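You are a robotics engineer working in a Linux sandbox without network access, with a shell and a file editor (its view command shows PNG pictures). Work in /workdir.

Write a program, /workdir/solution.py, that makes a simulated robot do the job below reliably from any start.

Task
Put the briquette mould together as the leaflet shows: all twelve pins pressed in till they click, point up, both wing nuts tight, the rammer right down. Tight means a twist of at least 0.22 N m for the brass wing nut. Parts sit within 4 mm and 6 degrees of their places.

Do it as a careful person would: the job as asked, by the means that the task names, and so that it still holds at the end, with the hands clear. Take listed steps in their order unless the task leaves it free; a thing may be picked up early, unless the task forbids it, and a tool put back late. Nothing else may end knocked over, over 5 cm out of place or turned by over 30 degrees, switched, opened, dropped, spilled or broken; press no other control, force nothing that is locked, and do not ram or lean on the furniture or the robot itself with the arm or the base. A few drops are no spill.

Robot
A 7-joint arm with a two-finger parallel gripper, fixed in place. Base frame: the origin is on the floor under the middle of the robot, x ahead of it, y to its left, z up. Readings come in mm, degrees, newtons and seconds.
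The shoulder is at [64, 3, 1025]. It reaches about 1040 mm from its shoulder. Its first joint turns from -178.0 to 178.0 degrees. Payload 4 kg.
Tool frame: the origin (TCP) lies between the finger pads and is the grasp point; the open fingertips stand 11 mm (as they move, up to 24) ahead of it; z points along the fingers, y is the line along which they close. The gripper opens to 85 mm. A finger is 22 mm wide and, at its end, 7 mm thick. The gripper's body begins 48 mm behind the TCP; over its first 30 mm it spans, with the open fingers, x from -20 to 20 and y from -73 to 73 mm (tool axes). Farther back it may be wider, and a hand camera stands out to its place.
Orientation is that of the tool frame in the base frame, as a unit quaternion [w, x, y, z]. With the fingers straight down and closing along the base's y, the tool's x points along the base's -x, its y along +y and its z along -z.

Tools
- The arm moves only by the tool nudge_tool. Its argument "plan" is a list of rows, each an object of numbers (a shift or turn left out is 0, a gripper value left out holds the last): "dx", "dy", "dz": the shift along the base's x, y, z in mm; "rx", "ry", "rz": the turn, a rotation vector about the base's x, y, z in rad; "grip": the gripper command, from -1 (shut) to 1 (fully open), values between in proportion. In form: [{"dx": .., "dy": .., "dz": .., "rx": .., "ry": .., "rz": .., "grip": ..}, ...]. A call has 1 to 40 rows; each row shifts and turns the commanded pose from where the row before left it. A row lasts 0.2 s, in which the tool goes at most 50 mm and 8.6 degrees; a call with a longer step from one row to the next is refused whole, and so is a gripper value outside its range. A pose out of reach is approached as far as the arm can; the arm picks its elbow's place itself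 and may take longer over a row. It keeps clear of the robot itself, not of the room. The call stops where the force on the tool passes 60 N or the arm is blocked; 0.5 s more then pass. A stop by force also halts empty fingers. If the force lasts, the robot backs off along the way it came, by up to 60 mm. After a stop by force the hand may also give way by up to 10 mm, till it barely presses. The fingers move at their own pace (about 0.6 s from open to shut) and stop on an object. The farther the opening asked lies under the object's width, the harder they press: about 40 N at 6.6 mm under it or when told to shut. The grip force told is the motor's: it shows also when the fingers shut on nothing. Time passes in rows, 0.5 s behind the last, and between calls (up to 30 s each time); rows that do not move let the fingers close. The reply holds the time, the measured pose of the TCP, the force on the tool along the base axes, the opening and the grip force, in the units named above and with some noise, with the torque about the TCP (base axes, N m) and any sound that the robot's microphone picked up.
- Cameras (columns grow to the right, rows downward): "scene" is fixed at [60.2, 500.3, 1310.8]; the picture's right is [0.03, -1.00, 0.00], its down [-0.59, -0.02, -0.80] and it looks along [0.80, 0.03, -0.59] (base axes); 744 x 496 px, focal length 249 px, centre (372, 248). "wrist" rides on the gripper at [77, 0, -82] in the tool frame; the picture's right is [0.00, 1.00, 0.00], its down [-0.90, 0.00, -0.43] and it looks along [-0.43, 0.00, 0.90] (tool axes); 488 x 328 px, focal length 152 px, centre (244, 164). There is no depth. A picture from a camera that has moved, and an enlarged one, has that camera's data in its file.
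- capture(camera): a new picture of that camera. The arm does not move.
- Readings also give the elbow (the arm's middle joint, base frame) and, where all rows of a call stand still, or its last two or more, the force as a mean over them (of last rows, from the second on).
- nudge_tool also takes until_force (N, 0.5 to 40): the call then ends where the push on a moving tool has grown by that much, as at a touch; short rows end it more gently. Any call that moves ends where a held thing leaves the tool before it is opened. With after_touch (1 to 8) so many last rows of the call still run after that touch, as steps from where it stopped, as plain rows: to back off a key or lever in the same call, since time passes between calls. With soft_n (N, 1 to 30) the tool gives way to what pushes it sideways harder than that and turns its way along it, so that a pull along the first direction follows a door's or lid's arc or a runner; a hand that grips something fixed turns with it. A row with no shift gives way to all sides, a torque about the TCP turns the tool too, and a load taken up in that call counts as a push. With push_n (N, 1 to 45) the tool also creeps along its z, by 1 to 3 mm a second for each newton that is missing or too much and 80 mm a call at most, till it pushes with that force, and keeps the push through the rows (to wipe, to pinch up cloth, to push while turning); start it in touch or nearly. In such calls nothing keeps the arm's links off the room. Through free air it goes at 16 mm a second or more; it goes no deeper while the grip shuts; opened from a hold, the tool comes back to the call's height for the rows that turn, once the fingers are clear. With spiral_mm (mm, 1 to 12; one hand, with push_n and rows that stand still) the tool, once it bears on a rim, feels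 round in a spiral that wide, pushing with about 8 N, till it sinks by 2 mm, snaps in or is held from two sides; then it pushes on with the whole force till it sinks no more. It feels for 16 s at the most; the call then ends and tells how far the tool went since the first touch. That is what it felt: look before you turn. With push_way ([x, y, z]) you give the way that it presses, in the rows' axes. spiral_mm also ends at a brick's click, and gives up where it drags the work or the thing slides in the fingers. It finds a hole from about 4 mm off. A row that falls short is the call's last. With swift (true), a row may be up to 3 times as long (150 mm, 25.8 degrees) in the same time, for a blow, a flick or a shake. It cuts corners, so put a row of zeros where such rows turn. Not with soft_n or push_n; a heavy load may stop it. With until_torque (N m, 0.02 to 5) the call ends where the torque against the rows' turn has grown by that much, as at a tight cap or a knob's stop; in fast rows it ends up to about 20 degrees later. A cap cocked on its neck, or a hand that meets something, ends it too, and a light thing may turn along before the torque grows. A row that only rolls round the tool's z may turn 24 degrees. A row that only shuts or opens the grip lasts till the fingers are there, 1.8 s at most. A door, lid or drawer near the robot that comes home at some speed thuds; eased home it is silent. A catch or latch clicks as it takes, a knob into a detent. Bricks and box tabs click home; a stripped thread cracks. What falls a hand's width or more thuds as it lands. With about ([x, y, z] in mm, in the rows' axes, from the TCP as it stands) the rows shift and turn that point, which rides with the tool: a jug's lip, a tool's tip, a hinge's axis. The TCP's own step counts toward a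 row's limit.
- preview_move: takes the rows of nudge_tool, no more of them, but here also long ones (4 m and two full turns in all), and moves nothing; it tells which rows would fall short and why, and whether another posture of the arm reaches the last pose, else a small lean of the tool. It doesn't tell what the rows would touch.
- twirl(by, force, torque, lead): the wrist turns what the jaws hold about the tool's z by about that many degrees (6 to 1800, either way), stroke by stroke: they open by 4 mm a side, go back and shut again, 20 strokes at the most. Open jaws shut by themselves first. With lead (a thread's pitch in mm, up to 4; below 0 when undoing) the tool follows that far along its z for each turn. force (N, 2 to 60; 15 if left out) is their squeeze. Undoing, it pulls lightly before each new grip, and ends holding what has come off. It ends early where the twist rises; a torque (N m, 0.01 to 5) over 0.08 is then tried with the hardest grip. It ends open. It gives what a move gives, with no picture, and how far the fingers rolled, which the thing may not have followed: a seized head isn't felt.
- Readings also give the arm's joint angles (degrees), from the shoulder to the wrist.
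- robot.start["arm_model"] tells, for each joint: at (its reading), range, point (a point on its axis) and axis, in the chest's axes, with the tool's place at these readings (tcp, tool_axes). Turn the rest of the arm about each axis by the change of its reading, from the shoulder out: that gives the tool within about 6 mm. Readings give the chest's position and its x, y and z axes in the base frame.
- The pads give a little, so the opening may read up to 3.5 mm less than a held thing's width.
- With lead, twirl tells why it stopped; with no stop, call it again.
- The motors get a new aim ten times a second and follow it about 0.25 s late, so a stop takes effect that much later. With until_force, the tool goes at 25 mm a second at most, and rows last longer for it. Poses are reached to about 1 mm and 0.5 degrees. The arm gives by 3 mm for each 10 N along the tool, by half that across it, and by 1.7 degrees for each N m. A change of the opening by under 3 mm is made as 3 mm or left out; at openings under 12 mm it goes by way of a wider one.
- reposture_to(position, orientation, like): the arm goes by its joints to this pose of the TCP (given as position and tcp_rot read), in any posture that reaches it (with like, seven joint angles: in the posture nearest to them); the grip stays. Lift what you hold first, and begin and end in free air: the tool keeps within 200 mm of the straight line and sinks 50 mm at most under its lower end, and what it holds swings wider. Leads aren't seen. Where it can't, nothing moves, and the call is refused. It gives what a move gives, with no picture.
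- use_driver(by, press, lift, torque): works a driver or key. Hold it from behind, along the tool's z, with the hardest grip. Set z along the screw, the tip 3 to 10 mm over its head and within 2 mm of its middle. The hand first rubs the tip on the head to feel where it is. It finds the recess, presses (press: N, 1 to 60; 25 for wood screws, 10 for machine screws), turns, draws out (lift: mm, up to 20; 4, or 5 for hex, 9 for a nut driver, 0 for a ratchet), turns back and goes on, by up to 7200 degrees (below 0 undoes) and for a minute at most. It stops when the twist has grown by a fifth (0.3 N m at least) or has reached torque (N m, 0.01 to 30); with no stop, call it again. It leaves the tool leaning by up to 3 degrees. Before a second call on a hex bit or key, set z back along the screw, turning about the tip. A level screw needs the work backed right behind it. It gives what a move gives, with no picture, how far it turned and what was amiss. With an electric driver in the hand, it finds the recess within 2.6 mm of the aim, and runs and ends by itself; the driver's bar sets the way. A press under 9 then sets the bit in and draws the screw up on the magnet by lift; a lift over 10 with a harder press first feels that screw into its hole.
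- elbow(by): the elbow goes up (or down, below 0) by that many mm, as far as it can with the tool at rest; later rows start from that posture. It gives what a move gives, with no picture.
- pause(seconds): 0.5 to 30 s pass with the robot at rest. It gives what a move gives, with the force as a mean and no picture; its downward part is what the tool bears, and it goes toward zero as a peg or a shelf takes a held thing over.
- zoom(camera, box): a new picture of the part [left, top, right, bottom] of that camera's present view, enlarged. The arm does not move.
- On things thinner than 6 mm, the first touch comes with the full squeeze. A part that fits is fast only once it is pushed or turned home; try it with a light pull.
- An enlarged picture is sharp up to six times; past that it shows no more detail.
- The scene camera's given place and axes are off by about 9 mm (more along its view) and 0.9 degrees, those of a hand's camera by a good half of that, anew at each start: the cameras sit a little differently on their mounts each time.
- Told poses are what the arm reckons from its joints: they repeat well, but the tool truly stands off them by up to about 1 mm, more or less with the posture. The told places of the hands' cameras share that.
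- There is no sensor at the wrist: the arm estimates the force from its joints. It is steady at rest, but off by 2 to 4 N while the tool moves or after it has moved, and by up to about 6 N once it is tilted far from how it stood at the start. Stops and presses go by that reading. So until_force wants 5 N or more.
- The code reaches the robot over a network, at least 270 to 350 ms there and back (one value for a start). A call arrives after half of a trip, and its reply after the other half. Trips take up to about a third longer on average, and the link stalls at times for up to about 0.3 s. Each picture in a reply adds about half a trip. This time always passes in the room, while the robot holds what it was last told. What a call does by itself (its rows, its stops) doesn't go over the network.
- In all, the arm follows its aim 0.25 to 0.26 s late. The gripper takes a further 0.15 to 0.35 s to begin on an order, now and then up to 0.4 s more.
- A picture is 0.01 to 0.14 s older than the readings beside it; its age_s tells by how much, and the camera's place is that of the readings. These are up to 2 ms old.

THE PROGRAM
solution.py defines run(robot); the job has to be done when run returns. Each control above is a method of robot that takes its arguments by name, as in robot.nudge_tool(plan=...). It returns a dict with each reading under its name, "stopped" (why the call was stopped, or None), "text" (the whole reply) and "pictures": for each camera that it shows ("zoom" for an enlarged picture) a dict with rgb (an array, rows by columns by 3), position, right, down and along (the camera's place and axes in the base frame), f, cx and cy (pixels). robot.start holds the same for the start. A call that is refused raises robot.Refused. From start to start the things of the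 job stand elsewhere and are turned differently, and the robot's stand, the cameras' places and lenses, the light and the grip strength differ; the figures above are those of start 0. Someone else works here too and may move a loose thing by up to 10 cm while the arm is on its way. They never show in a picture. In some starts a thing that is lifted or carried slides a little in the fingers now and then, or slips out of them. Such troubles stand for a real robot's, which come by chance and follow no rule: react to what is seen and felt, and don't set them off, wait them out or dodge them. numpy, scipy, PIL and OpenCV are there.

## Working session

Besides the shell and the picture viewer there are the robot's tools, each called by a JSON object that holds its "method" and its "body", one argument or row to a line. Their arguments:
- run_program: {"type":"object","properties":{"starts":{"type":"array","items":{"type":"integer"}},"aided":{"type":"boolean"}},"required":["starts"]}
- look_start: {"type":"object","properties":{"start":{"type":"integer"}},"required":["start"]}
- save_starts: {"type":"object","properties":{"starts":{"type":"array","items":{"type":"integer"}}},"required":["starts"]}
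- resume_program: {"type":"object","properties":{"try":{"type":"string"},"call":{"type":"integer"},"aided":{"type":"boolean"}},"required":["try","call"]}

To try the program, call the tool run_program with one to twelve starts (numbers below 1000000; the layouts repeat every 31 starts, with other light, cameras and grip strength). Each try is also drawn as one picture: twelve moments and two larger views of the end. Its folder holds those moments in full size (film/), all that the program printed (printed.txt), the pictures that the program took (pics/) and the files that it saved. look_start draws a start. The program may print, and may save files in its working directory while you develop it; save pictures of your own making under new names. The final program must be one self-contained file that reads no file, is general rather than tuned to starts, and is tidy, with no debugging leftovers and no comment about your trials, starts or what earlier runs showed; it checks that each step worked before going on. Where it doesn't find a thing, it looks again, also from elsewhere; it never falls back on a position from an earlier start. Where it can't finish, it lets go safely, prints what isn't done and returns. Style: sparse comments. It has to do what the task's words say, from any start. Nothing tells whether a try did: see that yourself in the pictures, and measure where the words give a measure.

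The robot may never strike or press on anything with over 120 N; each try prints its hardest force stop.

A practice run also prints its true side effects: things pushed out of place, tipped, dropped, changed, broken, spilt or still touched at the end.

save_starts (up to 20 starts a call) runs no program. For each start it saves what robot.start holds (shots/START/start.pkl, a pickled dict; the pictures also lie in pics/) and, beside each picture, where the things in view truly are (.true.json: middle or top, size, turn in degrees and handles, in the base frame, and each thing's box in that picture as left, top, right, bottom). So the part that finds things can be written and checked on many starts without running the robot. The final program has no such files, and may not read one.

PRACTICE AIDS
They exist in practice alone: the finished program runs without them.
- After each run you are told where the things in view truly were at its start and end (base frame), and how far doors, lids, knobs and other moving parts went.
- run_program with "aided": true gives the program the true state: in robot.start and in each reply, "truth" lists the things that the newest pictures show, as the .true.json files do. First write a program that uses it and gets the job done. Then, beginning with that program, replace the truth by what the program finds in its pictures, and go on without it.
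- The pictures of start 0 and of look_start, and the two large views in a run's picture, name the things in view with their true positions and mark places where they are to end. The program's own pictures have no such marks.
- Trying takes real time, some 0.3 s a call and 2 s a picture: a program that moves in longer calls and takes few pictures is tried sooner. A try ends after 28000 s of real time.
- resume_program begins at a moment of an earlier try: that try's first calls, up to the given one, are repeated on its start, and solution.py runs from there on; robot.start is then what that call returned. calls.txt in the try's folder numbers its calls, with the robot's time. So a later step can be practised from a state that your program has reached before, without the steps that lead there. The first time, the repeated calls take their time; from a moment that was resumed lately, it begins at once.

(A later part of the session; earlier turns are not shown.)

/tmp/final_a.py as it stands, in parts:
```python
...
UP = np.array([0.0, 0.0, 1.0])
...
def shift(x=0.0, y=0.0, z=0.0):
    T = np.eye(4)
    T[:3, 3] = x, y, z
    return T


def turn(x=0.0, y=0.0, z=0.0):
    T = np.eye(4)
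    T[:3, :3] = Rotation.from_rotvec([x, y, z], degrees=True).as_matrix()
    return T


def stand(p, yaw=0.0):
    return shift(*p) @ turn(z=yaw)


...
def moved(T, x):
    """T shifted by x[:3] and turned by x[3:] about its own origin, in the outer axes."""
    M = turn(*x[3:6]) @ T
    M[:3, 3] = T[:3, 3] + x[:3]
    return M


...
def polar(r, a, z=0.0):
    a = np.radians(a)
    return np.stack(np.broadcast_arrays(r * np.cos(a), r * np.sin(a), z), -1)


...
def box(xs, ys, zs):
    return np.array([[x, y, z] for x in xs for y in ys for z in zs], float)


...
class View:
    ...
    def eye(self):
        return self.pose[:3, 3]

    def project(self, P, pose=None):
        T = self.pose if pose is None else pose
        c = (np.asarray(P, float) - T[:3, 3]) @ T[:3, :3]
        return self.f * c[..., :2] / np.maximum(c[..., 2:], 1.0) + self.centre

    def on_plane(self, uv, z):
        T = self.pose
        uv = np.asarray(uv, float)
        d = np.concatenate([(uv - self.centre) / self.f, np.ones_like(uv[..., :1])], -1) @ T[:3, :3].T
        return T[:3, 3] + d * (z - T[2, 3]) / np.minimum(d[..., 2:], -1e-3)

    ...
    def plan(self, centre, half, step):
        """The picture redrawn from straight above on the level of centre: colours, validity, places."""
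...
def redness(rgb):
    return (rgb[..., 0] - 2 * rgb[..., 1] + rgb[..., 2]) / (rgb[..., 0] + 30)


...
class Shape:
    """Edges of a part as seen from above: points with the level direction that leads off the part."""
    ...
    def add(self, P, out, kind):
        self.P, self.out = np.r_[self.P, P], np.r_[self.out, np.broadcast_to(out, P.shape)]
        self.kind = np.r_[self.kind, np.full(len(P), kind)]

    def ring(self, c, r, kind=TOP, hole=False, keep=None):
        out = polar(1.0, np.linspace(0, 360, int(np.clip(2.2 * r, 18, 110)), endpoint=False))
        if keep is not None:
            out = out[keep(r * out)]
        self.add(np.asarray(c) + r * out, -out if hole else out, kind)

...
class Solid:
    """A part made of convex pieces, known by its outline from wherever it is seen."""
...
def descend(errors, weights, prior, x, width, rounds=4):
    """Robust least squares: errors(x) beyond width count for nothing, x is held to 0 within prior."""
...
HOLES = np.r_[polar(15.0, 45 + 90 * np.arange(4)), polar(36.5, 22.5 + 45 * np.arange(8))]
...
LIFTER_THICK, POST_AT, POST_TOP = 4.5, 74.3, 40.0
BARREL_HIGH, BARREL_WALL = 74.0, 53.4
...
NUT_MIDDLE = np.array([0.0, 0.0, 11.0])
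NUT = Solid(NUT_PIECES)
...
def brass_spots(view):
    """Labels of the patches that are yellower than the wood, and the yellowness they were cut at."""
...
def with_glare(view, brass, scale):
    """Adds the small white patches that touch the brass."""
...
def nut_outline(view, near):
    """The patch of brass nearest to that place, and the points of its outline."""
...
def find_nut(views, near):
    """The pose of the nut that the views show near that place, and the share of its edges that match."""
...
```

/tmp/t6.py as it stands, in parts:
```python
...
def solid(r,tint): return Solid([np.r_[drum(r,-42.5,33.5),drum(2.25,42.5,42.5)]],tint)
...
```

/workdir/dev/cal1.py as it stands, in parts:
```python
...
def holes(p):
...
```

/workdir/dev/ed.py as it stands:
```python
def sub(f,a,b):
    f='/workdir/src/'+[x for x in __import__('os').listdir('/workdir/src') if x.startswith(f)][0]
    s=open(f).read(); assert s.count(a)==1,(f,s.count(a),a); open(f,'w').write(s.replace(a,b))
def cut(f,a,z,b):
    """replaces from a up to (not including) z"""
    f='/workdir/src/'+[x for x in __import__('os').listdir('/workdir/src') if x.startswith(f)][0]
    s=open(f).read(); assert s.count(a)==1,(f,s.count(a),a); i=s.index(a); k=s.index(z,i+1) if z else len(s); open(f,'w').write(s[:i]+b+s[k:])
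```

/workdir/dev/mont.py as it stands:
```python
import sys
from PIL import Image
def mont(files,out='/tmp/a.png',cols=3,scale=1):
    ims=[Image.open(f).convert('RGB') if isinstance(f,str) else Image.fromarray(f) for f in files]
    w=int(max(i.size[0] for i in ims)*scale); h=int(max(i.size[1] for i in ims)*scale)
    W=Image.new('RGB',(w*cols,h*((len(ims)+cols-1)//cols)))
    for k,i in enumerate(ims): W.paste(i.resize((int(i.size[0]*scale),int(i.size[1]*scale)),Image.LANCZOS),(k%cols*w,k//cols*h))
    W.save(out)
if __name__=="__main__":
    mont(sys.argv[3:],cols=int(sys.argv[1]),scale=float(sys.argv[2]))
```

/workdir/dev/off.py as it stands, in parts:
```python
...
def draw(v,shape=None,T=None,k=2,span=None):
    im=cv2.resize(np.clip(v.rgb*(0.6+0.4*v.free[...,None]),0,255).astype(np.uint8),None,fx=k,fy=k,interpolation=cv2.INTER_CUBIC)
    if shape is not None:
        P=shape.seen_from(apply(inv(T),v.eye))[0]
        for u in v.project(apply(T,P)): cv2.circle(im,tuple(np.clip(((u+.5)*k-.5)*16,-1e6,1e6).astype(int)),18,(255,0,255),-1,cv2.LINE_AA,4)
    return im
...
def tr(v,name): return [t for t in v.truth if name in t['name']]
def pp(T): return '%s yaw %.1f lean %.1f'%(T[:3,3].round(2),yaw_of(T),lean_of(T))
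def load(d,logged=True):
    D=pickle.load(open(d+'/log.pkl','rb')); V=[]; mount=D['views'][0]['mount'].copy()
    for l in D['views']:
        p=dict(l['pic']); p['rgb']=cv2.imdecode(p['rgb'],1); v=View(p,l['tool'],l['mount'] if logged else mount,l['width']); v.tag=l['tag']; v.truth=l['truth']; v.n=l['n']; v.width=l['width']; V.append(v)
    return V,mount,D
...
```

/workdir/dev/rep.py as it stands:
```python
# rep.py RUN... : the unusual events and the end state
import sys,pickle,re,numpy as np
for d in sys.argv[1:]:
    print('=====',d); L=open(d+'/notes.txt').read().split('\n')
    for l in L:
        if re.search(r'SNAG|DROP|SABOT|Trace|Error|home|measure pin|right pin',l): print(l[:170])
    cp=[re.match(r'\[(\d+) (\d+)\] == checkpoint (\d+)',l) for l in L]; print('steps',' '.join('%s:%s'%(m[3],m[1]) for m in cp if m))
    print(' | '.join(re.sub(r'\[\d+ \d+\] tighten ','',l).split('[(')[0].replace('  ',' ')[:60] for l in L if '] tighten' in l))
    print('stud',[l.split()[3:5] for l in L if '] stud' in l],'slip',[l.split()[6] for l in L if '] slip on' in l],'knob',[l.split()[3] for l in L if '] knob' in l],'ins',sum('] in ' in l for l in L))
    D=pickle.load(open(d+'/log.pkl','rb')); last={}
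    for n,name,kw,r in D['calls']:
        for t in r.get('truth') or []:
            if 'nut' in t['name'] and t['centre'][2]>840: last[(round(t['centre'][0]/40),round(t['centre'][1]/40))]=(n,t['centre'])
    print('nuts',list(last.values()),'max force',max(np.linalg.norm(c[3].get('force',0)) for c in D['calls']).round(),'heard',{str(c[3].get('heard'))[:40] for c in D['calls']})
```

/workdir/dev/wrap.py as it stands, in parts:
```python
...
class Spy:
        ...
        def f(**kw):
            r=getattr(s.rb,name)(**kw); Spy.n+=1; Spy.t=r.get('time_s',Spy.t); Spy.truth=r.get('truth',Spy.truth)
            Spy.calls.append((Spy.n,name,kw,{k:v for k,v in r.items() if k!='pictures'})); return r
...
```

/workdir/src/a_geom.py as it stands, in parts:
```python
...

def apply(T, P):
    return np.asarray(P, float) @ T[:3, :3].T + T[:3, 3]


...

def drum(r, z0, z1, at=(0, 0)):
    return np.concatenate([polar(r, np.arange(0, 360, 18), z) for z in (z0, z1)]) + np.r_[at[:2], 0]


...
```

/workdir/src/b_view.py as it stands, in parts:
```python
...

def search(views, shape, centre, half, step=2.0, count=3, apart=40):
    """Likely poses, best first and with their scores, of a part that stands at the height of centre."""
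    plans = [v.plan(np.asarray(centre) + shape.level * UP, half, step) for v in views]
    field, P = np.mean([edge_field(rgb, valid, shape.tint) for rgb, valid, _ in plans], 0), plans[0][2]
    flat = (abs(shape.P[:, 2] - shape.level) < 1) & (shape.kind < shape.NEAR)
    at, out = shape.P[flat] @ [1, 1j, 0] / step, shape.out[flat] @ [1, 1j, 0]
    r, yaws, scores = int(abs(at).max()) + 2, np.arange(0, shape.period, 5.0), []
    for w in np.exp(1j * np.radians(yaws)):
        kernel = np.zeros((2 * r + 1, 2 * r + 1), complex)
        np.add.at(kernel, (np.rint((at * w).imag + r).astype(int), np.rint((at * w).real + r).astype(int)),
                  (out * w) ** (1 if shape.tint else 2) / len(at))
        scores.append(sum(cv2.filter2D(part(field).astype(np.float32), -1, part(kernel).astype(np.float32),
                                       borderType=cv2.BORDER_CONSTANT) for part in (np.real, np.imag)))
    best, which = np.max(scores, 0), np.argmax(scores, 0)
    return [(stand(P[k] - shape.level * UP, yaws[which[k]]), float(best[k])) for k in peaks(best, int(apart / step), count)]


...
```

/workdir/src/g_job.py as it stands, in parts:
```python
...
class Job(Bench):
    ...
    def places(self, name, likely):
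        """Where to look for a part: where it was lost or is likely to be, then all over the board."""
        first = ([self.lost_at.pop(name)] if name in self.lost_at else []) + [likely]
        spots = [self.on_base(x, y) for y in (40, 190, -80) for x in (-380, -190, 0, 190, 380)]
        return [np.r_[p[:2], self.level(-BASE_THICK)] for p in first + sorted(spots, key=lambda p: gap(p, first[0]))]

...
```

```bash
cd /workdir; for s in 16 19 0 1; do python dev/rep.py runs/029_start$s | cut -c1-150 | grep -v -e 'slipped from' -e DROP; done; for s in 17 18; do echo == $s; sed -n '/checkpoint 4/,$p' runs/029_start$s/notes.txt | grep -e SABO -e locate -e SNAG -e take -e check| cut -c1-190 | head -32; done
```

```text
===== runs/029_start16
[196 414] SABOTAGE lifter 7 39 [130.3  16.2 109.3]
[255 542] SABOTAGE barrel 11 21 [227.9  -3.4  13.4]
[643 1432] SABOTAGE rammer 27 31 [  0.2   0.2 120.4]
steps 0:3 1:20 2:26 3:32 4:179 5:222 6:222 7:238 8:284 9:387 10:534 11:566 12:609 13:624 14:675
[1.7 1.8 3.8] 16.8  | [4.6 4.5 5.9 7. ] 17.9  | [0.5 1.1 1.2] 16.0 []  | [0.8 2.7 0.2] 16.5 []  | [2.2 3.8 7.4 8.1] 19.3 []  | [ 8. 10.8] 20.7 
stud [['-4.34', 'True'], ['-4.98', 'True']] slip ['-0.67', '0.44', '0.49', '1.18'] knob ['64.7', '0.5'] ins 12
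nuts [(457, [386.0, 524.0, 886.0]), (676, [374.0, 516.0, 858.0])] max force 10.0 heard {'snap', 'None'}
===== runs/029_start19
[90 190] measure pin True [(0.29, array([-212.,   -6.,   23.]), 0)] [([455.0, 500.0, 789.0], -47.0, 0)]
[187 388] measure pin True [(0.26, array([-256.,   44.,   23.]), 0)] [([458.0, 566.0, 789.0], -33.0, 0)]
[283 592] SABOTAGE barrel 13 21 [206.3 -28.   21.1]
[644 1438] SNAG the base has moved
steps 0:3 1:20 2:26 3:32 4:225 5:250 6:250 7:266 8:314 9:423 10:562 11:578 12:603 13:617 14:669
[4.5 7. 8.9] 16.4  | [5. 6. 6.4 5.8 5.3 8.5] 16.8 []  | [10.7] 16.8 
stud [['-5.19', 'True'], ['0.48', 'False'], ['0.78', 'False'], ['-4.82', 'True']] slip ['0.7', '-0.49', '-0.03', '2.42'] knob ['0.4'] ins 12
nuts [(471, [677.0, 403.0, 855.0]), (670, [551.0, 410.0, 858.0])] max force 9.0 heard {'None', 'snap'}
===== runs/029_start0
[114 238] measure pin True [(0.25, array([-255.,  -55.,   23.]), 0)] [([354.0, 531.0, 789.0], -37.0, 0)]
[218 454] SABOTAGE lifter 14 24 [ 39.6   0.8 108.9]
[240 498] SABOTAGE lifter 7 11 [ 0.4 -0.3 90.1]
[257 536] home 0 False -0.1
[261 546] home 1 False 0.0
[265 557] home 2 False 0.3
[269 568] home 3 False 0.0
[273 579] home 4 False 0.2
[277 588] home 5 False 0.0
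[281 598] home 6 False 0.1
[285 608] home 7 False 0.1
[289 619] home 8 False 0.1
[293 629] home 9 False 0.2
[297 638] home 10 False 0.2
[301 648] home 11 False 0.2
[393 859] SABOTAGE nut 0 22 29 [182.1 -37.    9.6]
[539 1220] SABOTAGE nut 1 2 25 [-80.2   0.3 104.6]
[727 1620] SABOTAGE rammer 17 30 [-81.1  54.4 117.1]
steps 0:3 1:20 2:26 3:32 4:201 5:253 6:301 7:317 8:378 9:498 10:624 11:656 12:693 13:707 14:756
[3. 4.3 3.6 3.5 5.7 6.5 6.5] 16.8  | [1.4 2.1 2. ] 15.9 []  | [ 3.7 6.9 14.3] 17.7 []  | [11.2] 17.1 
stud [['-5.1', 'True'], ['-0.58', 'False']] slip ['0.11', '0.36', '1.31'] knob ['0.5'] ins 12
nuts [(530, [602.0, 487.0, 887.0]), (757, [517.0, 447.0, 858.0])] max force 7.0 heard {'thud', 'snap', 'None'}
===== runs/029_start1
[176 366] measure pin True [(0.17, array([-301.,   -4.,   23.]), 1)] [([286.0, 527.0, 789.0], -37.0, 0)]
[613 1342] SABOTAGE rammer 4 29 [-154.1  151.4    2.6]
steps 0:3 1:20 2:26 3:32 4:201 5:226 6:226 7:242 8:297 9:400 10:517 11:546 12:581 13:596 14:638
[-0.6 0.6 3.1] 16.0  | [5.4 4.4 6.6 5.3 7.6] 16.8  | [-1.3 1.1 1.5] 16.0 []  | [ 0.4 -1.4 0.8] 16.0 []  | [ 8.3 13.2] 17.6 []  | [ 8.4 10.2] 16.8 
stud [['-4.63', 'True'], ['-5.15', 'True']] slip ['-0.53', '0.13', '0.73', '2.82'] knob ['0.5'] ins 12
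nuts [(639, [446.0, 375.0, 857.0])] max force 8.0 heard {'None', 'snap'}
== 17
[181 380] == checkpoint 4
[189 393] locate lifter [642.2 232.9 746.5] y45.0 l0.0 [643.  232.6 746. ] y44.8 l0.0 0.85 [([643.0, 233.0, 767.0], -135.0, 0)]
[191 396] check lifter [ 0.2 -0.1  0.  -0.  -0.  -0.1] 0.82
[193 401] take lifter [-0.4 -0.9 -0.5  0.2  0.1  0.2] tilt 0.0 width 15 16.0 [-1.1, 0.4, 1.4] [([643.0, 232.0, 767.0], -135.0, 0)]
[198 410] SABOTAGE lifter 17 24 [  0.1   0.4 110.1]
[198 410] SNAG the lifter slipped from the fingers
[213 435] locate lifter [466.7 353.5 766.5] y-45.0 l0.0 [465.6 353.8 766. ] y-43.7 l0.0 0.09 [([486.0, 343.0, 866.0], 148.0, 14)]
[217 444] locate lifter [489.1 337.6 835.5] y145.0 l0.0 [489.  339.6 846.5] y147.9 l14.7 0.62 [([486.0, 343.0, 866.0], 148.0, 14)]
[219 449] check lifter [ 0.1 -0.1 -0.  -0.   0.  -0.1] 0.77
[221 454] take lifter [ 0.6  0.4 -0.1 -0.1 -0.2  0. ] tilt 7.43 width 15 16.0 [-0.3, 0.0, 0.2] [([486.0, 344.0, 866.0], 148.0, 14)]
[226 464] SABOTAGE lifter 22 41 [ 75.2  -4.8 102.4]
[226 464] SNAG the lifter slipped from the fingers
[235 480] locate lifter [466.4 353.4 766.5] y-45.0 l0.0 [465.7 353.6 764.8] y-45.8 l0.0 0.22 [([560.0, 310.0, 829.0], 55.0, 66)]
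[239 491] locate lifter [470.5 334.9 766.5] y30.0 l0.0 [469.7 334.5 767.9] y30.0 l0.0 0.15 [([560.0, 310.0, 829.0], 55.0, 66)]
[245 506] locate lifter [466.4 353.4 766.5] y-45.0 l0.0 [466.  353.5 765. ] y-46.4 l0.0 0.22 [([560.0, 310.0, 829.0], 55.0, 66)]
[249 516] locate lifter [468.7 357.7 835.5] y45.0 l0.0 [468.7 357.5 833.3] y45.4 l0.0 0.15 [([560.0, 310.0, 829.0], 55.0, 66)]
[253 524] locate lifter [382.7 459.7 835.5] y90.0 l0.0 [381.4 459.5 834. ] y92.0 l0.0 0.04 [([560.0, 310.0, 829.0], 55.0, 66)]
[259 539] locate lifter [466.4 353.4 766.5] y-45.0 l0.0 [465.6 352.9 763.9] y-45.3 l0.0 0.25 [([560.0, 310.0, 829.0], 55.0, 66)]
[269 558] locate lifter [452.9 621.7 746.5] y80.0 l0.0 [454.1 623.6 736.2] y79.2 l0.0 0.11 [([560.0, 310.0, 829.0], 55.0, 66)]
[273 569] locate lifter [478.9 637.7 746.5] y80.0 l0.0 [479.5 636.6 745.6] y80.2 l0.0 0.07 [([560.0, 310.0, 829.0], 55.0, 66)]
[289 601] locate lifter [456.6 618.1 746.5] y80.0 l0.0 [458.3 617.9 753.3] y77.5 l0.0 0.3 [([560.0, 310.0, 829.0], 55.0, 66)]
[301 630] locate lifter [462.3 614.5 746.5] y80.0 l0.0 [461.9 619.6 744.2] y79.7 l22.4 0.18 [([560.0, 310.0, 829.0], 55.0, 66)]
== 18
[200 406] == checkpoint 4
[208 419] locate lifter [689.1 271.4 746.6] y135.0 l0.0 [689.7 272.1 746. ] y135.0 l0.0 0.88 [([689.0, 272.0, 767.0], -45.0, 0)]
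[210 424] check lifter [ 0.1  0.3  0.   0.  -0.   0. ] 0.68
[212 428] take lifter [ 0.3  0.3 -1.1 -0.1  0.1 -0.1] tilt 0.0 width 15 16.0 [0.2, 0.4, 0.4] [([689.0, 272.0, 767.0], -45.0, 0)]
[217 436] SABOTAGE lifter 6 24 [166.6   0.6 102.7]
[217 436] SNAG the lifter slipped from the fingers
[226 450] locate lifter [657.9 298.6 746.6] y135.0 l0.0 [658.5 298.1 745.8] y134.9 l0.0 0.87 [([658.0, 298.0, 767.0], -45.0, 0)]
[228 456] check lifter [ 0.   0.3  0.   0.  -0.   0. ] 0.64
[230 461] take lifter [-0.   1.  -0.3 -0.2 -0.1 -0.1] tilt 0.0 width 15 16.0 [-0.9, 0.0, 1.1] [([658.0, 299.0, 767.0], -45.0, 0)]
[235 468] SABOTAGE lifter 8 21 [ 87.4  -1.4 109.2]
[235 468] SNAG the lifter slipped from the fingers
[244 485] locate lifter [537.8 423.9 766.6] y-45.0 l0.0 [537.2 423.6 761.9] y-45.1 l0.0 0.27 [([637.0, 313.0, 778.0], -67.0, 11)]
[248 496] locate lifter [636.3 313.3 746.6] y115.0 l0.0 [634.7 315.6 757.8] y112.5 l11.8 0.64 [([637.0, 313.0, 778.0], -67.0, 11)]
[250 503] check lifter [-0.3  0.3  0.  -0.  -0.   0.3] 0.66
[252 507] take lifter [-0.2 -0.1  0.3  0.1  0.1  0.1] tilt 4.23 width 15 16.0 [-1.8, -0.5, 0.5] [([637.0, 313.0, 778.0], -67.0, 11)]
[257 515] SABOTAGE lifter 7 17 [ 55.3  -3.1 103.9]
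[257 515] SNAG the lifter slipped from the fingers
[266 532] locate lifter [537.8 424.  766.6] y-45.0 l0.0 [537.9 423.4 762.8] y-44.4 l0.0 0.22 [([681.0, 300.0, 767.0], 156.0, 146)]
[270 542] locate lifter [668.6 306.6 788.6] y155.0 l0.0 [668.1 305.4 788. ] y155.7 l0.0 0.25 [([681.0, 300.0, 767.0], 156.0, 146)]
[274 552] locate lifter [674.6 300.6 766.6] y155.0 l0.0 [673.6 302.7 775.7] y155.8 l29.3 0.41 [([681.0, 300.0, 767.0], 156.0, 146)]
[278 562] locate lifter [658.6 314.6 811.6] y155.0 l0.0 [659.7 312.9 815.9] y155.1 l0.0 0.1 [([681.0, 300.0, 767.0], 156.0, 146)]
[282 572] locate lifter [678.6 296.6 746.6] y155.0 l0.0 [678.5 298.9 747.3] y155.5 l0.0 0.14 [([681.0, 300.0, 767.0], 156.0, 146)]
[288 586] locate lifter [537.8 424.  766.6] y-45.0 l0.0 [537.2 423.5 761.9] y-45.3 l0.0 0.25 [([681.0, 300.0, 767.0], 156.0, 146)]
[292 595] locate lifter [458.1 526.2 835.6] y0.0 l0.0 [458.6 525.5 838.3] y-0.9 l0.0 0.05 [([681.0, 300.0, 767.0], 156.0, 146)]
[296 604] locate lifter [436.1 548.2 835.6] y0.0 l0.0 [435.6 546.  844.3] y-1.6 l0.0 0.07 [([681.0, 300.0, 767.0], 156.0, 146)]
[300 614] locate lifter [540.1 428.2 835.6] y45.0 l0.0 [538.7 426.6 843.5] y45.5 l0.0 0.15 [([681.0, 300.0, 767.0], 156.0, 146)]
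[304 625] locate lifter [674.1 302.2 766.6] y155.0 l0.0 [673.3 303.2 779. ] y155.5 l34.0 0.73 [([681.0, 300.0, 767.0], 156.0, 146)]
[306 629] check lifter [ 0.4 -0.4  0.  -0.  -0.   0.1] 0.69
[308 634] take lifter [ 0.7 -0.2 -0.1  0.1 -0.   0.1] tilt 33.98 width 15 0.0 [-1.9, 0.1, 0.1] [([681.0, 300.0, 767.0], 156.0, 146)]
[318 650] locate lifter [671.7 302.8 746.6] y155.0 l0.0 [674.  299.9 759.5] y152.1 l15.3 0.15 [([681.0, 300.0, 767.0], 156.0, 146)]
[324 662] locate lifter [666.5 304.1 746.6] y155.0 l0.0 [666.1 305.1 751.4] y157.0 l0.0 0.09 [([681.0, 300.0, 767.0], 156.0, 146)]
[330 673] locate lifter [675.6 311.3 746.6] y70.0 l0.0 [672.5 312.1 749. ] y69.2 l0.0 0.09 [([681.0, 300.0, 767.0], 156.0, 146)]
```

```bash
cd /workdir; grep -B7 -A3 "measure pin" runs/029_start19/notes.txt | cut -c1-150 | head -24; grep -B8 -A12 "base has moved" runs/029_start19/notes.txt | cut -c1-170; grep -A12 SABOTAGE runs/029_start16/notes.txt | tail -16 | cut -c1-170
```

```text
[66 145] in 2 3.1  [1.6, 1.1, -1.3]
[67 147] push snap [ 0.8  0.1 -0.1  0.3 -0.4  0.2] [-13.1 -13.2  65.5] [-0.8, -0.2, -0.4]
[68 149] push  [ 1.1  0.4  0.1 -0.  -0.2  0.2] [-13.1 -12.8  65.6] [-0.7, -0.5, 1.1]
[72 156] pin pin 4 [ 0.  -0.5 -0. ] 0.07 0.97 tilt 0
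[75 162] DROP pin 4 [454.9 496.4 856.3] stopped in row 3: the held thing left the tool; the commanded pose is now the measured one [([357.0, 527.0, 78
[75 162] SNAG the pin 4 slipped from the fingers
[78 166] base [ 0.1 -0.  -0. ] 1.0
[90 190] measure pin True [(0.29, array([-212.,   -6.,   23.]), 0)] [([455.0, 500.0, 789.0], -47.0, 0)]
[92 193] pin pin 1 [-0.2  0.5  0. ] 0.31 0.99 tilt 0
[97 204] base [-0.2  0.3 -0. ] 0.97
[99 209] in 3 6.17  [0.1, 0.3, 1.4]
--
[163 343] in 11 4.5  [-0.7, 1.4, 0.4]
[164 344] push  [-0.3  0.1  0.1  0.4 -0.4  0.2] [ 37.2 -15.7  69.2] [-0.2, -0.8, 1.6]
[165 346] push snap [ 0.2  0.7 -0.   0.3 -0.3  0.3] [ 37.1 -15.4  64.7] [-1.7, 0.3, 0.5]
[169 355] pin pin 6 [ 0.5 -1.  -0. ] 0.03 0.96 tilt 0
[172 360] DROP pin 6 [455.9 567.8 857.7] stopped in row 2: the held thing left the tool; the commanded pose is now the measured one [([392.0, 562.0, 7
[172 360] SNAG the pin 6 slipped from the fingers
[175 365] base [ 0.2 -0.1  0. ] 1.0
[187 388] measure pin True [(0.26, array([-256.,   44.,   23.]), 0)] [([458.0, 566.0, 789.0], -33.0, 0)]
[189 395] pin pin 0 [ 0.2 -0.1 -0. ] 0.32 0.98 tilt 0
[194 405] base [ 0.3 -0.2 -0. ] 0.98
[196 410] in 8 2.27  [1.3, 0.4, -4.1]
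[627 1403] unwound 480 [47.3, 24.0, -1.6, 75.9, 0.8, 80.2, -0.4]
[629 1406] check rammer [ 0.6  0.4 -0.  -0.  -0.   0. ] 0.49
[631 1411] take rammer [-0.3  0.  -1.4 -0.3 -0.1  0.1] tilt 39.35 width 34 33.6 [-0.2, -1.7, -3.4] [([592.0, 732.0, 801.0], 44.0, 11)]
[633 1413] held rammer [-0.5  0.1 -1.9  0.9  0.6  0.2] 0.69 [584.6 725.9 766.6] y43.7 l10.4 [([591.0, 733.0, 823.0], 44.0, 11)]
[635 1421] held rammer [ 0.3 -0.3 -1.  -0.5 -0.2 -0.6] 0.82 [608.7 352.3 884.6] y44.3 l0.4 [([609.0, 352.0, 943.0], 45.0, 1)]
[636 1421] base [0. 0. 0.] 0.0
[639 1431] set rammer 0.25 33.6 [([708.0, 228.0, 805.0], 45.0, 0)]
[644 1438] base [-0.3  0.  -0. ] 0.81
[644 1438] SNAG the base has moved
[647 1442] base [-0.2 -0.  -0. ] 0.82
[653 1454] locate rammer [707.6 227.7 746.7] y45.0 l0.0 [708.  227.2 748.1] y44.9 l0.0 0.52 [([708.0, 228.0, 805.0], 45.0, 0)]
[653 1454] grasp [  0.    0.  115.3] -20.0 0.0
[655 1458] check rammer [ 0.2 -0.1 -0.   0.  -0.  -0.2] 0.71
[657 1463] take rammer [-0.2  0.5  0.2 -0.1 -0.  -0. ] tilt 0.0 width 34 33.6 [-0.6, -0.8, -0.6] [([708.0, 228.0, 805.0], 45.0, 0)]
[659 1465] held rammer [-0.3  0.8  0.3  0.3  1.   0.1] 0.8 [707.2 228.  769.5] y44.9 l1.2 [([707.0, 228.0, 826.0], 45.0, 0)]
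[661 1471] held rammer [-0.1 -0.  -0.1 -0.  -0.1 -0.1] 0.67 [612.5 354.4 886.2] y44.8 l2.0 [([610.0, 354.0, 943.0], 45.0, 3)]
[662 1471] base [ 0.   0.2 -0.1] 0.88
[664 1479] slip on rammer 0 2.42 [0.6, 0.0, -0.4] [([607.0, 353.0, 830.0], 45.0, 0)]
[669 1488] knob 0.4 [([607.0, 353.0, 830.0], 45.0, 0)]
[669 1488] == checkpoint 14
[275 585] slip on barrel 30 0.44 [-0.8, -0.3, -4.4] [([432.0, 460.0, 839.0], 135.0, 1)]
[276 585] held barrel [ 0.7 -0.3 -0.3 -0.1 -0.6  0.2] 0.63 [431.4 459.4 800.4] y-44.6 l0.6 [([432.0, 460.0, 839.0], 135.0, 1)]
--
[643 1432] SABOTAGE rammer 27 31 [  0.2   0.2 120.4]
[643 1432] DROP rammer [ 426.7  451.6 1001.8] left the tool [([431.0, 458.0, 894.0], 179.0, 0)]
[643 1432] SNAG the rammer slipped from the fingers
[646 1436] base [ 0.1 -0.2 -0. ] 0.89
[649 1443] knob 64.7 [([431.0, 458.0, 894.0], 179.0, 0)]
[655 1455] locate rammer [430.4 457.8 770.3] y-45.2 l0.0 [430.3 458.2 780.8] y-44.7 l0.0 0.14 [([431.0, 458.0, 894.0], 179.0, 0)]
[659 1465] locate rammer [430.6 458.  834.8] y0.0 l0.0 [430.5 457.4 836.3] y-0.5 l0.0 0.76 [([431.0, 458.0, 894.0], 179.0, 0)]
[659 1465] grasp [  0.    0.  115.3] 60.0 0.0
[661 1469] check rammer [ 0.1  0.5 -0.  -0.  -0.  -0. ] 0.79
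[663 1474] take rammer [ 0.2 -0.6  0.4 -0.2  0.1 -0.1] tilt 0.0 width 34 33.6 [-0.4, 3.9, -1.2] [([431.0, 458.0, 894.0], 179.0, 0)]
[665 1476] held rammer [ 0.  -0.4 -0.4 -0.8  0.2  0.1] 0.87 [430.2 457.  857.7] y-0.4 l0.8 [([431.0, 458.0, 916.0], 179.0, 0)]
[667 1480] held rammer [ 0.2 -0.1 -0.3  0.5 -0.1 -0.2] 0.84 [430.6 458.9 884.7] y-44.9 l0.7 [([430.0, 459.0, 943.0], 135.0, 1)]
[668 1480] base [-0.2  0.  -0.1] 0.88
```

```bash
cd /workdir; cat > /tmp/m8.py <<'E'
exec(open('/workdir/dev/off.py').read())
ims=[]
for d,ns in (('runs/029_start17',(231,233,235,237)),('runs/029_start18',(262,268,302,304))):
    V,m,D=load(d)
    ims+=[draw(v,k=1) for v in V if v.n in ns]
mont(ims,cols=4,scale=0.8)
E
python /tmp/m8.py; sed -n '1,/^class Shape/p' src/b_view.py
```

```text
# ---------------------------------------------------------------- pictures

class View:
    """A picture with its camera's pose. A wrist picture follows the shared mount, which gets calibrated."""

    def __init__(self, pic, tool=None, mount=None, width=85.0):
        self.rgb = cv2.GaussianBlur(pic["rgb"].astype(np.float32), (0, 0), 0.7)
        self.f, self.centre = pic["f"], np.array([pic["cx"], pic["cy"]]) - 0.5
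        self.told = shift(*pic["position"])
        self.told[:3, :3] = Rotation.from_matrix(np.array([pic["right"], pic["down"], pic["along"]]).T).as_matrix()
        self.tool, self.mount = tool, mount
        self.free = np.ones(self.rgb.shape[:2], np.float32)
        if tool is not None:
            self.hide_fingers(width)

    @property
    def pose(self):
        return self.told if self.tool is None else self.tool @ self.mount

    @property
    def eye(self):
        return self.pose[:3, 3]

    def project(self, P, pose=None):
        T = self.pose if pose is None else pose
        c = (np.asarray(P, float) - T[:3, 3]) @ T[:3, :3]
        return self.f * c[..., :2] / np.maximum(c[..., 2:], 1.0) + self.centre

    def on_plane(self, uv, z):
        T = self.pose
        uv = np.asarray(uv, float)
        d = np.concatenate([(uv - self.centre) / self.f, np.ones_like(uv[..., :1])], -1) @ T[:3, :3].T
        return T[:3, 3] + d * (z - T[2, 3]) / np.minimum(d[..., 2:], -1e-3)

    def scale(self, p):
        return self.f / norm(self.eye - p)

    def hide(self, P):
        cv2.fillConvexPoly(self.free, cv2.convexHull(np.clip(self.project(P), -9e3, 9e3).astype(np.int32)), 0)

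    def hide_fingers(self, width):
        tip, w = tip_ahead(width), width / 2
        for s in (-1, 1):
            self.hide(apply(self.tool, box((-12.5, 12.5), (s * (w - 1.5), s * (w + 15)), (tip - 42, tip + 1.5))))
            self.hide(apply(self.tool, box((-21, 21), (s * (w - 2), s * (w + 34)), (tip - 52, tip - 36))))
            self.hide(apply(self.tool, np.r_[box((-21, 21), (s * (w - 2), s * (w + 34)), (tip - 50,)),
                                             box((-21, 21), (0, s * 72), (-65,))]))

    def sample(self, image, uv):
        uv = np.clip(uv, -9e3, 9e3).astype(np.float32)
        flat = uv.reshape(uv.shape[0], -1, 2)
        out = cv2.remap(image, flat[..., 0], flat[..., 1], cv2.INTER_LINEAR, borderMode=cv2.BORDER_CONSTANT)
        return out.reshape(uv.shape[:-1] + image.shape[2:])

    def plan(self, centre, half, step):
        """The picture redrawn from straight above on the level of centre: colours, validity, places."""
        g = np.arange(-half, half + step / 2, step)
        P = np.stack(np.broadcast_arrays(centre[0] + g[None, :], centre[1] + g[:, None], centre[2]), -1)
        uv = self.project(P)
        blur = 0.4 * step * self.scale(centre)
        rgb = cv2.GaussianBlur(self.rgb, (0, 0), blur) if blur > 0.7 else self.rgb
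        return self.sample(rgb, uv), self.sample(self.free, uv) > 0.99, P


def greenness(rgb):
    return (rgb[..., 1] - rgb[..., 0]) / 300


def redness(rgb):
    return (rgb[..., 0] - 2 * rgb[..., 1] + rgb[..., 2]) / (rgb[..., 0] + 30)


def steeliness(rgb):
    return (rgb[..., 2] - 0.9 * rgb[..., 1] + 0.18 * rgb[..., 0]) / (rgb[..., 1] + 25) / 2


def brassiness(rgb):
    return (rgb[..., 1] - rgb[..., 2]) / (np.maximum(rgb[..., 0], rgb[..., 1]) + 12)


class Shape:
```

View /tmp/a.png

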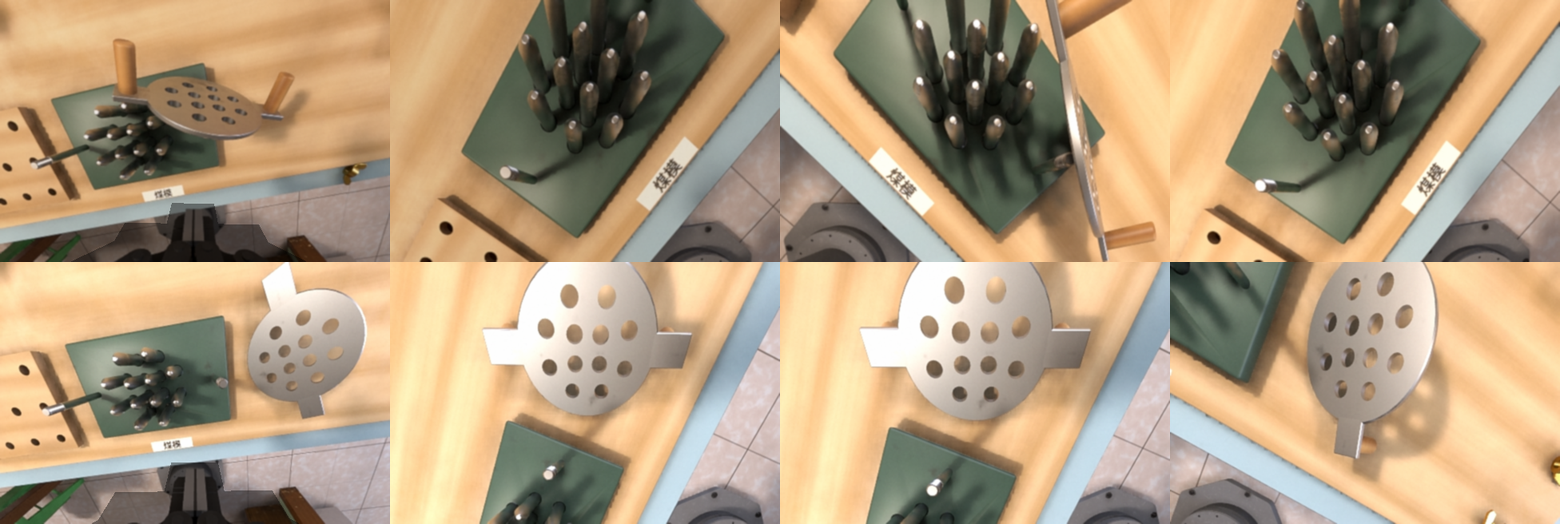

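```bash
cd /workdir; grep -n "nut_outline\|nut_hulls\|outline_errors\|overlap\|match_outlines\|find_nut\b\|fit_nut_outlines\|\.plan(\|Solid(" src/*.py | cut -c1-150; cat > /tmp/e4.py <<'E'
exec(open('/workdir/dev/ed.py').read())
sub('a_','''def drum(r, z0, z1, at=(0, 0)):
    return np.concatenate([polar(r, np.arange(0, 360, 18), z) for z in (z0, z1)]) + np.r_[at[:2], 0]''',
'''def drum(r, z0, z1, at=(0, 0), step=18):
    return np.concatenate([polar(r, np.arange(0, 360, step), z) for z in (z0, z1)]) + np.r_[at[:2], 0]''')
sub('a_','''def apply(T, P):''','''def facing(p, eye):
    """A pose at p with its z toward the eye."""
    T = shift(*p)
    T[:3, :3] = Rotation.align_vectors([eye - p], [UP])[0].as_matrix()
    return T


def apply(T, P):''')
cut('b_','    def plan(self','        uv = self.project(P)\n        blur','''    def plan(self, plane, half, step):
        """The picture redrawn square on to the plane of that pose: colours, validity, places."""
        g, centre = np.arange(-half, half + step / 2, step), plane[:3, 3]
        P = apply(plane, np.stack(np.broadcast_arrays(g[None, :], g[:, None], 0.0), -1))
''')
E
grep -n "\.plan(" src/*.py
```

```text
src/b_view.py:247:    plans = [v.plan(np.asarray(centre) + shape.level * UP, half, step) for v in views]
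src/c_pin.py:2:PIN = Solid([np.concatenate(BULK["pin"])])
src/c_pin.py:26:        rgb, valid, P = view.plan(centre, half, 1.0)
src/c_pin.py:114:    whole = Solid([PIN.pieces[0] - PIN_LENGTH / 2 * UP])
src/d_nut.py:7:NUT = Solid(NUT_PIECES)
src/d_nut.py:56:def nut_outline(view, near):
src/d_nut.py:73:def nut_hulls(view, T):
src/d_nut.py:77:def outline_errors(view, edge, T):
src/d_nut.py:79:    for hull in nut_hulls(view, T):
src/d_nut.py:86:def overlap(view, mask, T):
src/d_nut.py:88:    for hull in nut_hulls(view, T):
src/d_nut.py:94:def match_outlines(seen, T0):
src/d_nut.py:99:        return np.concatenate([outline_errors(v, edge, T) for v, (_, edge) in seen])
src/d_nut.py:105:def find_nut(views, near):
src/d_nut.py:107:    seen, best = [(v, o) for v in views if (o := nut_outline(v, near))], (None, 0.0)
src/d_nut.py:110:            best = max(best, fit_nut_outlines(views, some, near), key=lambda found: found[1])
src/d_nut.py:114:def fit_nut_outlines(views, seen, near):
src/d_nut.py:123:    guesses.sort(key=lambda T: -sum(overlap(v, mask, T) for v, (mask, _) in seen))
src/d_nut.py:124:    fits = [fit(views, NUT, match_outlines(seen, T), (5, 5, 5, 20, 20, 20), (2, 1.5, 1, 0.7)) for T in guesses[:7]]
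src/g_job.py:488:            T, share = find_nut([self.view(near, 36, side, lean, above, 0) for side, lean in ways], near)
src/b_view.py:247:    plans = [v.plan(np.asarray(centre) + shape.level * UP, half, step) for v in views]
src/c_pin.py:26:        rgb, valid, P = view.plan(centre, half, 1.0)
```

```bash
cd /workdir; cat >> /tmp/e4.py <<'E'
sub('b_','v.plan(np.asarray(centre) + shape.level * UP, half, step)','v.plan(shift(*centre + shape.level * UP), half, step)')
sub('c_pin','view.plan(centre, half, 1.0)','view.plan(shift(*centre), half, 1.0)')
cut('d_n','def nut_outline(',None,'''def brass(view, near):
    return with_glare(view, brass_spots(view)[0] > 0, view.scale(near))


NUT_PATCH = Patch(NUT, NUT_MIDDLE, brass, (70, 1200), (9, 4, 2, 1.2),
                  ((0, 0), (90, 0), (90, 30), (90, -30), (90, 65), (90, -65), (55, 0), (125, 0), (180, 0)))

''')
sub('g_','find_nut([self.view','NUT_PATCH.find([self.view')
sub('b_','''def calibrate(views''','''class Patch:
    """Finds a solid, however it lies, by the outline of its colour.

    colour(view, near) masks it, areas bound it in mm2, widths narrow the fit and lies are the (tip, roll) to start from."""

    def __init__(self, solid, middle, colour, areas, widths, lies):
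        self.solid, self.middle, self.colour, self.areas, self.widths, self.lies = solid, middle, colour, areas, widths, lies

    def outline(self, view, near):
        """The patch nearest to that place, and the points of its outline."""
        scale, aim, mask = view.scale(near), view.project(near), self.colour(view, near)
        joined = ndimage.label(ndimage.binary_dilation(mask, iterations=int(scale) + 1))[0] * mask
        big = [k for k in range(1, joined.max() + 1) if self.areas[0] < (joined == k).sum() / scale ** 2 < self.areas[1]]
        if not big:
            return None
        mask = joined == min(big, key=lambda k: norm(np.array(ndimage.center_of_mass(joined == k))[::-1] - aim))
        size = 2 * int(1.2 * scale) + 1
        mask = cv2.morphologyEx(mask.astype(np.uint8), cv2.MORPH_CLOSE, cv2.getStructuringElement(cv2.MORPH_ELLIPSE, (size, size)))
        mask = ndimage.binary_fill_holes(mask).astype(np.uint8)
        edge = np.concatenate(cv2.findContours(mask, cv2.RETR_EXTERNAL, cv2.CHAIN_APPROX_NONE)[0])[:, 0]
        edge = edge[cv2.erode(view.free, np.ones((5, 5)), borderValue=0)[edge[:, 1], edge[:, 0]] > 0]
        return (mask, edge[::len(edge) // 130 + 1].astype(float)) if len(edge) > 30 else None

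    def hulls(self, view, T):
        return [cv2.convexHull(view.project(apply(T, P)).astype(np.float32))[:, 0] for P in self.solid.pieces]

    def errors(self, view, edge, T):
        distances = []
        for hull in self.hulls(view, T):
            side = np.roll(hull, -1, 0) - hull
            n = side[:, ::-1] * [1, -1] / (norm(side, axis=1)[:, None] + 1e-9)
            distances.append((edge @ n.T - (hull * n).sum(1)).max(1))
        return (np.min(distances, 0) + 0.5) / view.scale(T[:3, 3])

    def overlap(self, view, mask, T):
        drawn = np.zeros_like(mask)
        for hull in self.hulls(view, T):
            cv2.fillConvexPoly(drawn, np.clip(hull, -9e3, 9e3).astype(np.int32), 1)
        drawn[view.free == 0] = 0
        return np.count_nonzero(drawn & mask) / max(np.count_nonzero(drawn | mask), 1)

    def match(self, seen, T0):
        middle, x = T0 @ shift(*self.middle), np.zeros(6)

        def errors(y):
            T = moved(middle, y) @ shift(*-self.middle)
            return np.concatenate([self.errors(v, edge, T) for v, (_, edge) in seen])
        for width in self.widths:
            x = descend(errors, 1.0, (30, 30, 30, 60, 60, 60), x, width, 3)
        return moved(middle, x) @ shift(*-self.middle)

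    def fit(self, views, seen, near):
        A, rhs = 1e-4 * np.eye(3), 1e-4 * np.asarray(near)
        for v, (mask, _) in seen:
            ray = v.on_plane(ndimage.center_of_mass(mask)[::-1], near[2]) - v.eye
            across = np.eye(3) - np.outer(ray, ray) / (ray @ ray)
            A, rhs = A + across, rhs + across @ v.eye
        middle = np.linalg.solve(A, rhs)
        guesses = [stand(middle, yaw) @ turn(x=tip) @ turn(z=roll) @ shift(*-self.middle) for yaw in range(0, 360, 20) for tip, roll in self.lies]
        guesses.sort(key=lambda T: -sum(self.overlap(v, mask, T) for v, (mask, _) in seen))
        return best_of(fit(views, self.solid, self.match(seen, T), (5, 5, 5, 20, 20, 20), (2, 1.5, 1, 0.7)) for T in guesses[:7])

    def find(self, views, near):
        """The pose of the solid that the views show near that place, and the share of its edges that match."""
        seen, best = [(v, o) for v in views if (o := self.outline(v, near))], (None, 0.0)
        for some in [seen] + [seen[:k] + seen[k + 1:] for k in range(len(seen))]:
            if len(some) > 1 and best[1] < 0.7:
                best = best_of([best, self.fit(views, some, near)])
        return best


def calibrate(views''')
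sub('b_','''def edge_field(''','''def best_of(fits):
    return max(fits, key=lambda found: found[1], default=(None, 0.0))


def edge_field(''')
E
python /tmp/e4.py; cat > src/d_part.py <<'E'

# ---------------------------------------------------------------- parts that have tumbled

class Plate(Solid):
    """A solid whose first piece is a round plate with the twelve holes."""

    def __init__(self, radius, thick, period, others):
        super().__init__([drum(radius, 0, thick, step=9)] + others)
        self.radius, self.thick, self.period = radius, thick, period
        self.holes, self.face = Shape(), Shape()
        for c in HOLES:
            self.holes.ring(c, 6.5, hole=True)
            self.face.ring(c, 6.5, hole=True)
        self.face.ring([0, 0, 0], radius)

    def seen_from(self, eye):
        outline, (P, along, out) = super().seen_from(eye), self.holes.seen_from(eye)
        if abs(eye[2]) < 0.3 * norm(eye):
            return outline
        return [np.r_[a, b] for a, b in zip(outline, (P + (eye[2] > 0) * self.thick * UP, along, out))]

    def spot(self, view, place, half=130, step=2.0):
        """Likely poses of the face that is toward the camera, however it slants, best first."""
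        plane = facing(place, view.eye)
        rgb, valid, P = view.plan(plane, half, step)
        field, out, found = edge_field(rgb, valid, None), polar(1.0, np.arange(0, 360, 6))[:, :2], []
        for size in 1.13 ** np.arange(-2, 4):
            for slant in np.arccos(0.86 ** np.arange(8)):
                for a in np.linspace(0, 180, int(22 * np.sin(slant) * np.tan(slant) ** 0.5) + 1, endpoint=False):
                    M = size * turn(*polar(np.degrees(slant), a))[:2, :2] / step
                    normals = out @ inv(M) @ [1, 1j]
                    hole, rim = (correlate(field, r * out @ M.T @ [1, 1j], (normals / abs(normals)) ** 2) for r in (6.5, self.radius))
                    hole = np.pad(hole, 32)
                    for roll in range(0, 90, 9):
                        corners = 32 + np.rint(apply(turn(z=roll), HOLES)[:, :2] @ M.T).astype(int)
                        score = 3 * rim + sum(hole[v:v + len(rim), u:u + len(rim)] for u, v in corners)
                        k = np.unravel_index(score.argmax(), score.shape)
                        found.append((score[k], view.eye + (P[k] - view.eye) / size, np.degrees(slant), a, roll))
        chosen = []
        for _, p, slant, a, roll in sorted(found, key=lambda f: -f[0]):
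            if len(chosen) < 8 and sum(norm(view.project(p) - view.project(T[:3, 3])) < 15 for T in chosen) < 4:
                sight = facing(apply(inv(plane), p), apply(inv(plane), view.eye))
                chosen += [plane @ sight @ turn(*polar(s * slant, a)) @ turn(z=roll) for s in (-1, 1)]
        return chosen

    def find(self, views, near):
        """The pose of the solid that the views show near that place, and the share of its edges that match."""
        loose, faces = (20, 20, 20, 15, 15, 15), []
        for view in views:
            faces += [fit([view], self.face, T, loose, (4, 3, 2, 1.5, 1)) for T in self.spot(view, near)]
        sides = [turn(z=a) @ side for a in range(0, self.period, 90) for side in (shift(z=-self.thick), turn(x=180))]
        return best_of(fit(views, self, T @ side, loose, (4, 3, 2, 1.5, 1))
                       for T, _ in sorted(faces, key=lambda f: -f[1])[:5] for side in sides)


LIFTER = Plate(58.8, LIFTER_THICK, 180, [box((-12.9, 12.9), (-85.8, 85.8), (0, LIFTER_THICK))]
               + [drum(7.6, LIFTER_THICK, POST_TOP, (0, y)) for y in (-POST_AT, POST_AT)])
RAMMER = Plate(49.8, 10.5, 90, [drum(5, 10.5, 90), drum(17, 90, 112)])
BARREL = Solid([drum(54.7, 0, BARREL_HIGH, step=9), box((-92.9, 92.9), (-13.8, 13.8), (BARREL_HIGH - 2.5, BARREL_HIGH))], redness)
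BARREL_PATCH = Patch(BARREL, 40 * UP, lambda view, near: (redness(view.rgb) > 0.25) & (view.free > 0), (2500, 40000), (27, 9, 4, 2, 1.2),
                     [(0, 0), (180, 0)] + [(tip, roll) for tip in (35, 65, 90, 115, 145) for roll in range(0, 180, 30)])

E
python - <<'E'
exec(open('/workdir/dev/ed.py').read())
cut('b_','    r, yaws, scores = ','    best, which =','''    yaws = np.arange(0, shape.period, 5.0)
    scores = [correlate(field, at * w, (out * w) ** (1 if shape.tint else 2)) for w in np.exp(1j * np.radians(yaws))]
''')
sub('b_','''def search(views''','''def correlate(field, at, out):
    """How well edges with the directions out, at the complex offsets at, match the field about each of its cells."""
    r = int(abs(at).max()) + 2
    kernel = np.zeros((2 * r + 1, 2 * r + 1), complex)
    np.add.at(kernel, (np.rint(at.imag + r).astype(int), np.rint(at.real + r).astype(int)), out / len(at))
    return sum(cv2.filter2D(part(field).astype(np.float32), -1, part(kernel).astype(np.float32), borderType=cv2.BORDER_CONSTANT)
               for part in (np.real, np.imag))


def search(views''')
E
cat > /tmp/m9.py <<'E'
exec(open('/workdir/dev/off.py').read())
ims=[]
for d,ns,near in (('runs/029_start17',(231,235,241),(520,300,800)),('runs/029_start18',(262,268,304),(600,370,800))):
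    V,m,D=load(d); W=[v for v in V if v.n in ns]; t=time.time()
    T,s=LIFTER.find(W,np.array(near,float)); print(pp(T),s,time.time()-t,apply(T,[0,0,20]),[(t['centre'],t['tilt']) for t in tr(W[0],'lifter')])
    ims+=[draw(v,LIFTER,T,k=1) for v in W]
mont(ims,cols=3,scale=1)
V,m,D=load('runs/029_start16'); v=[v for v in V if 'measure' in v.tag and 'nut' not in v.tag][-4]; r=redness(v.rgb); print(np.histogram(r,np.arange(-.3,1,.1))[0])
E
python /tmp/m9.py
```

```text
[543.98 303.11 819.47] yaw 55.1 lean 65.9 0.8233956098556519 16.74419903755188 [561.02 309.68 827.63] [([560.0, 310.0, 829.0], 66)]
[670.79 304.19 782.89] yaw 155.5 lean 145.5 0.8003958463668823 16.04484248161316 [681.08 299.43 766.42] [([681.0, 300.0, 767.0], 146)]
[ 3011 11035 36227 96727  3440  1928  2061  4097  1538     0     0     0]
```

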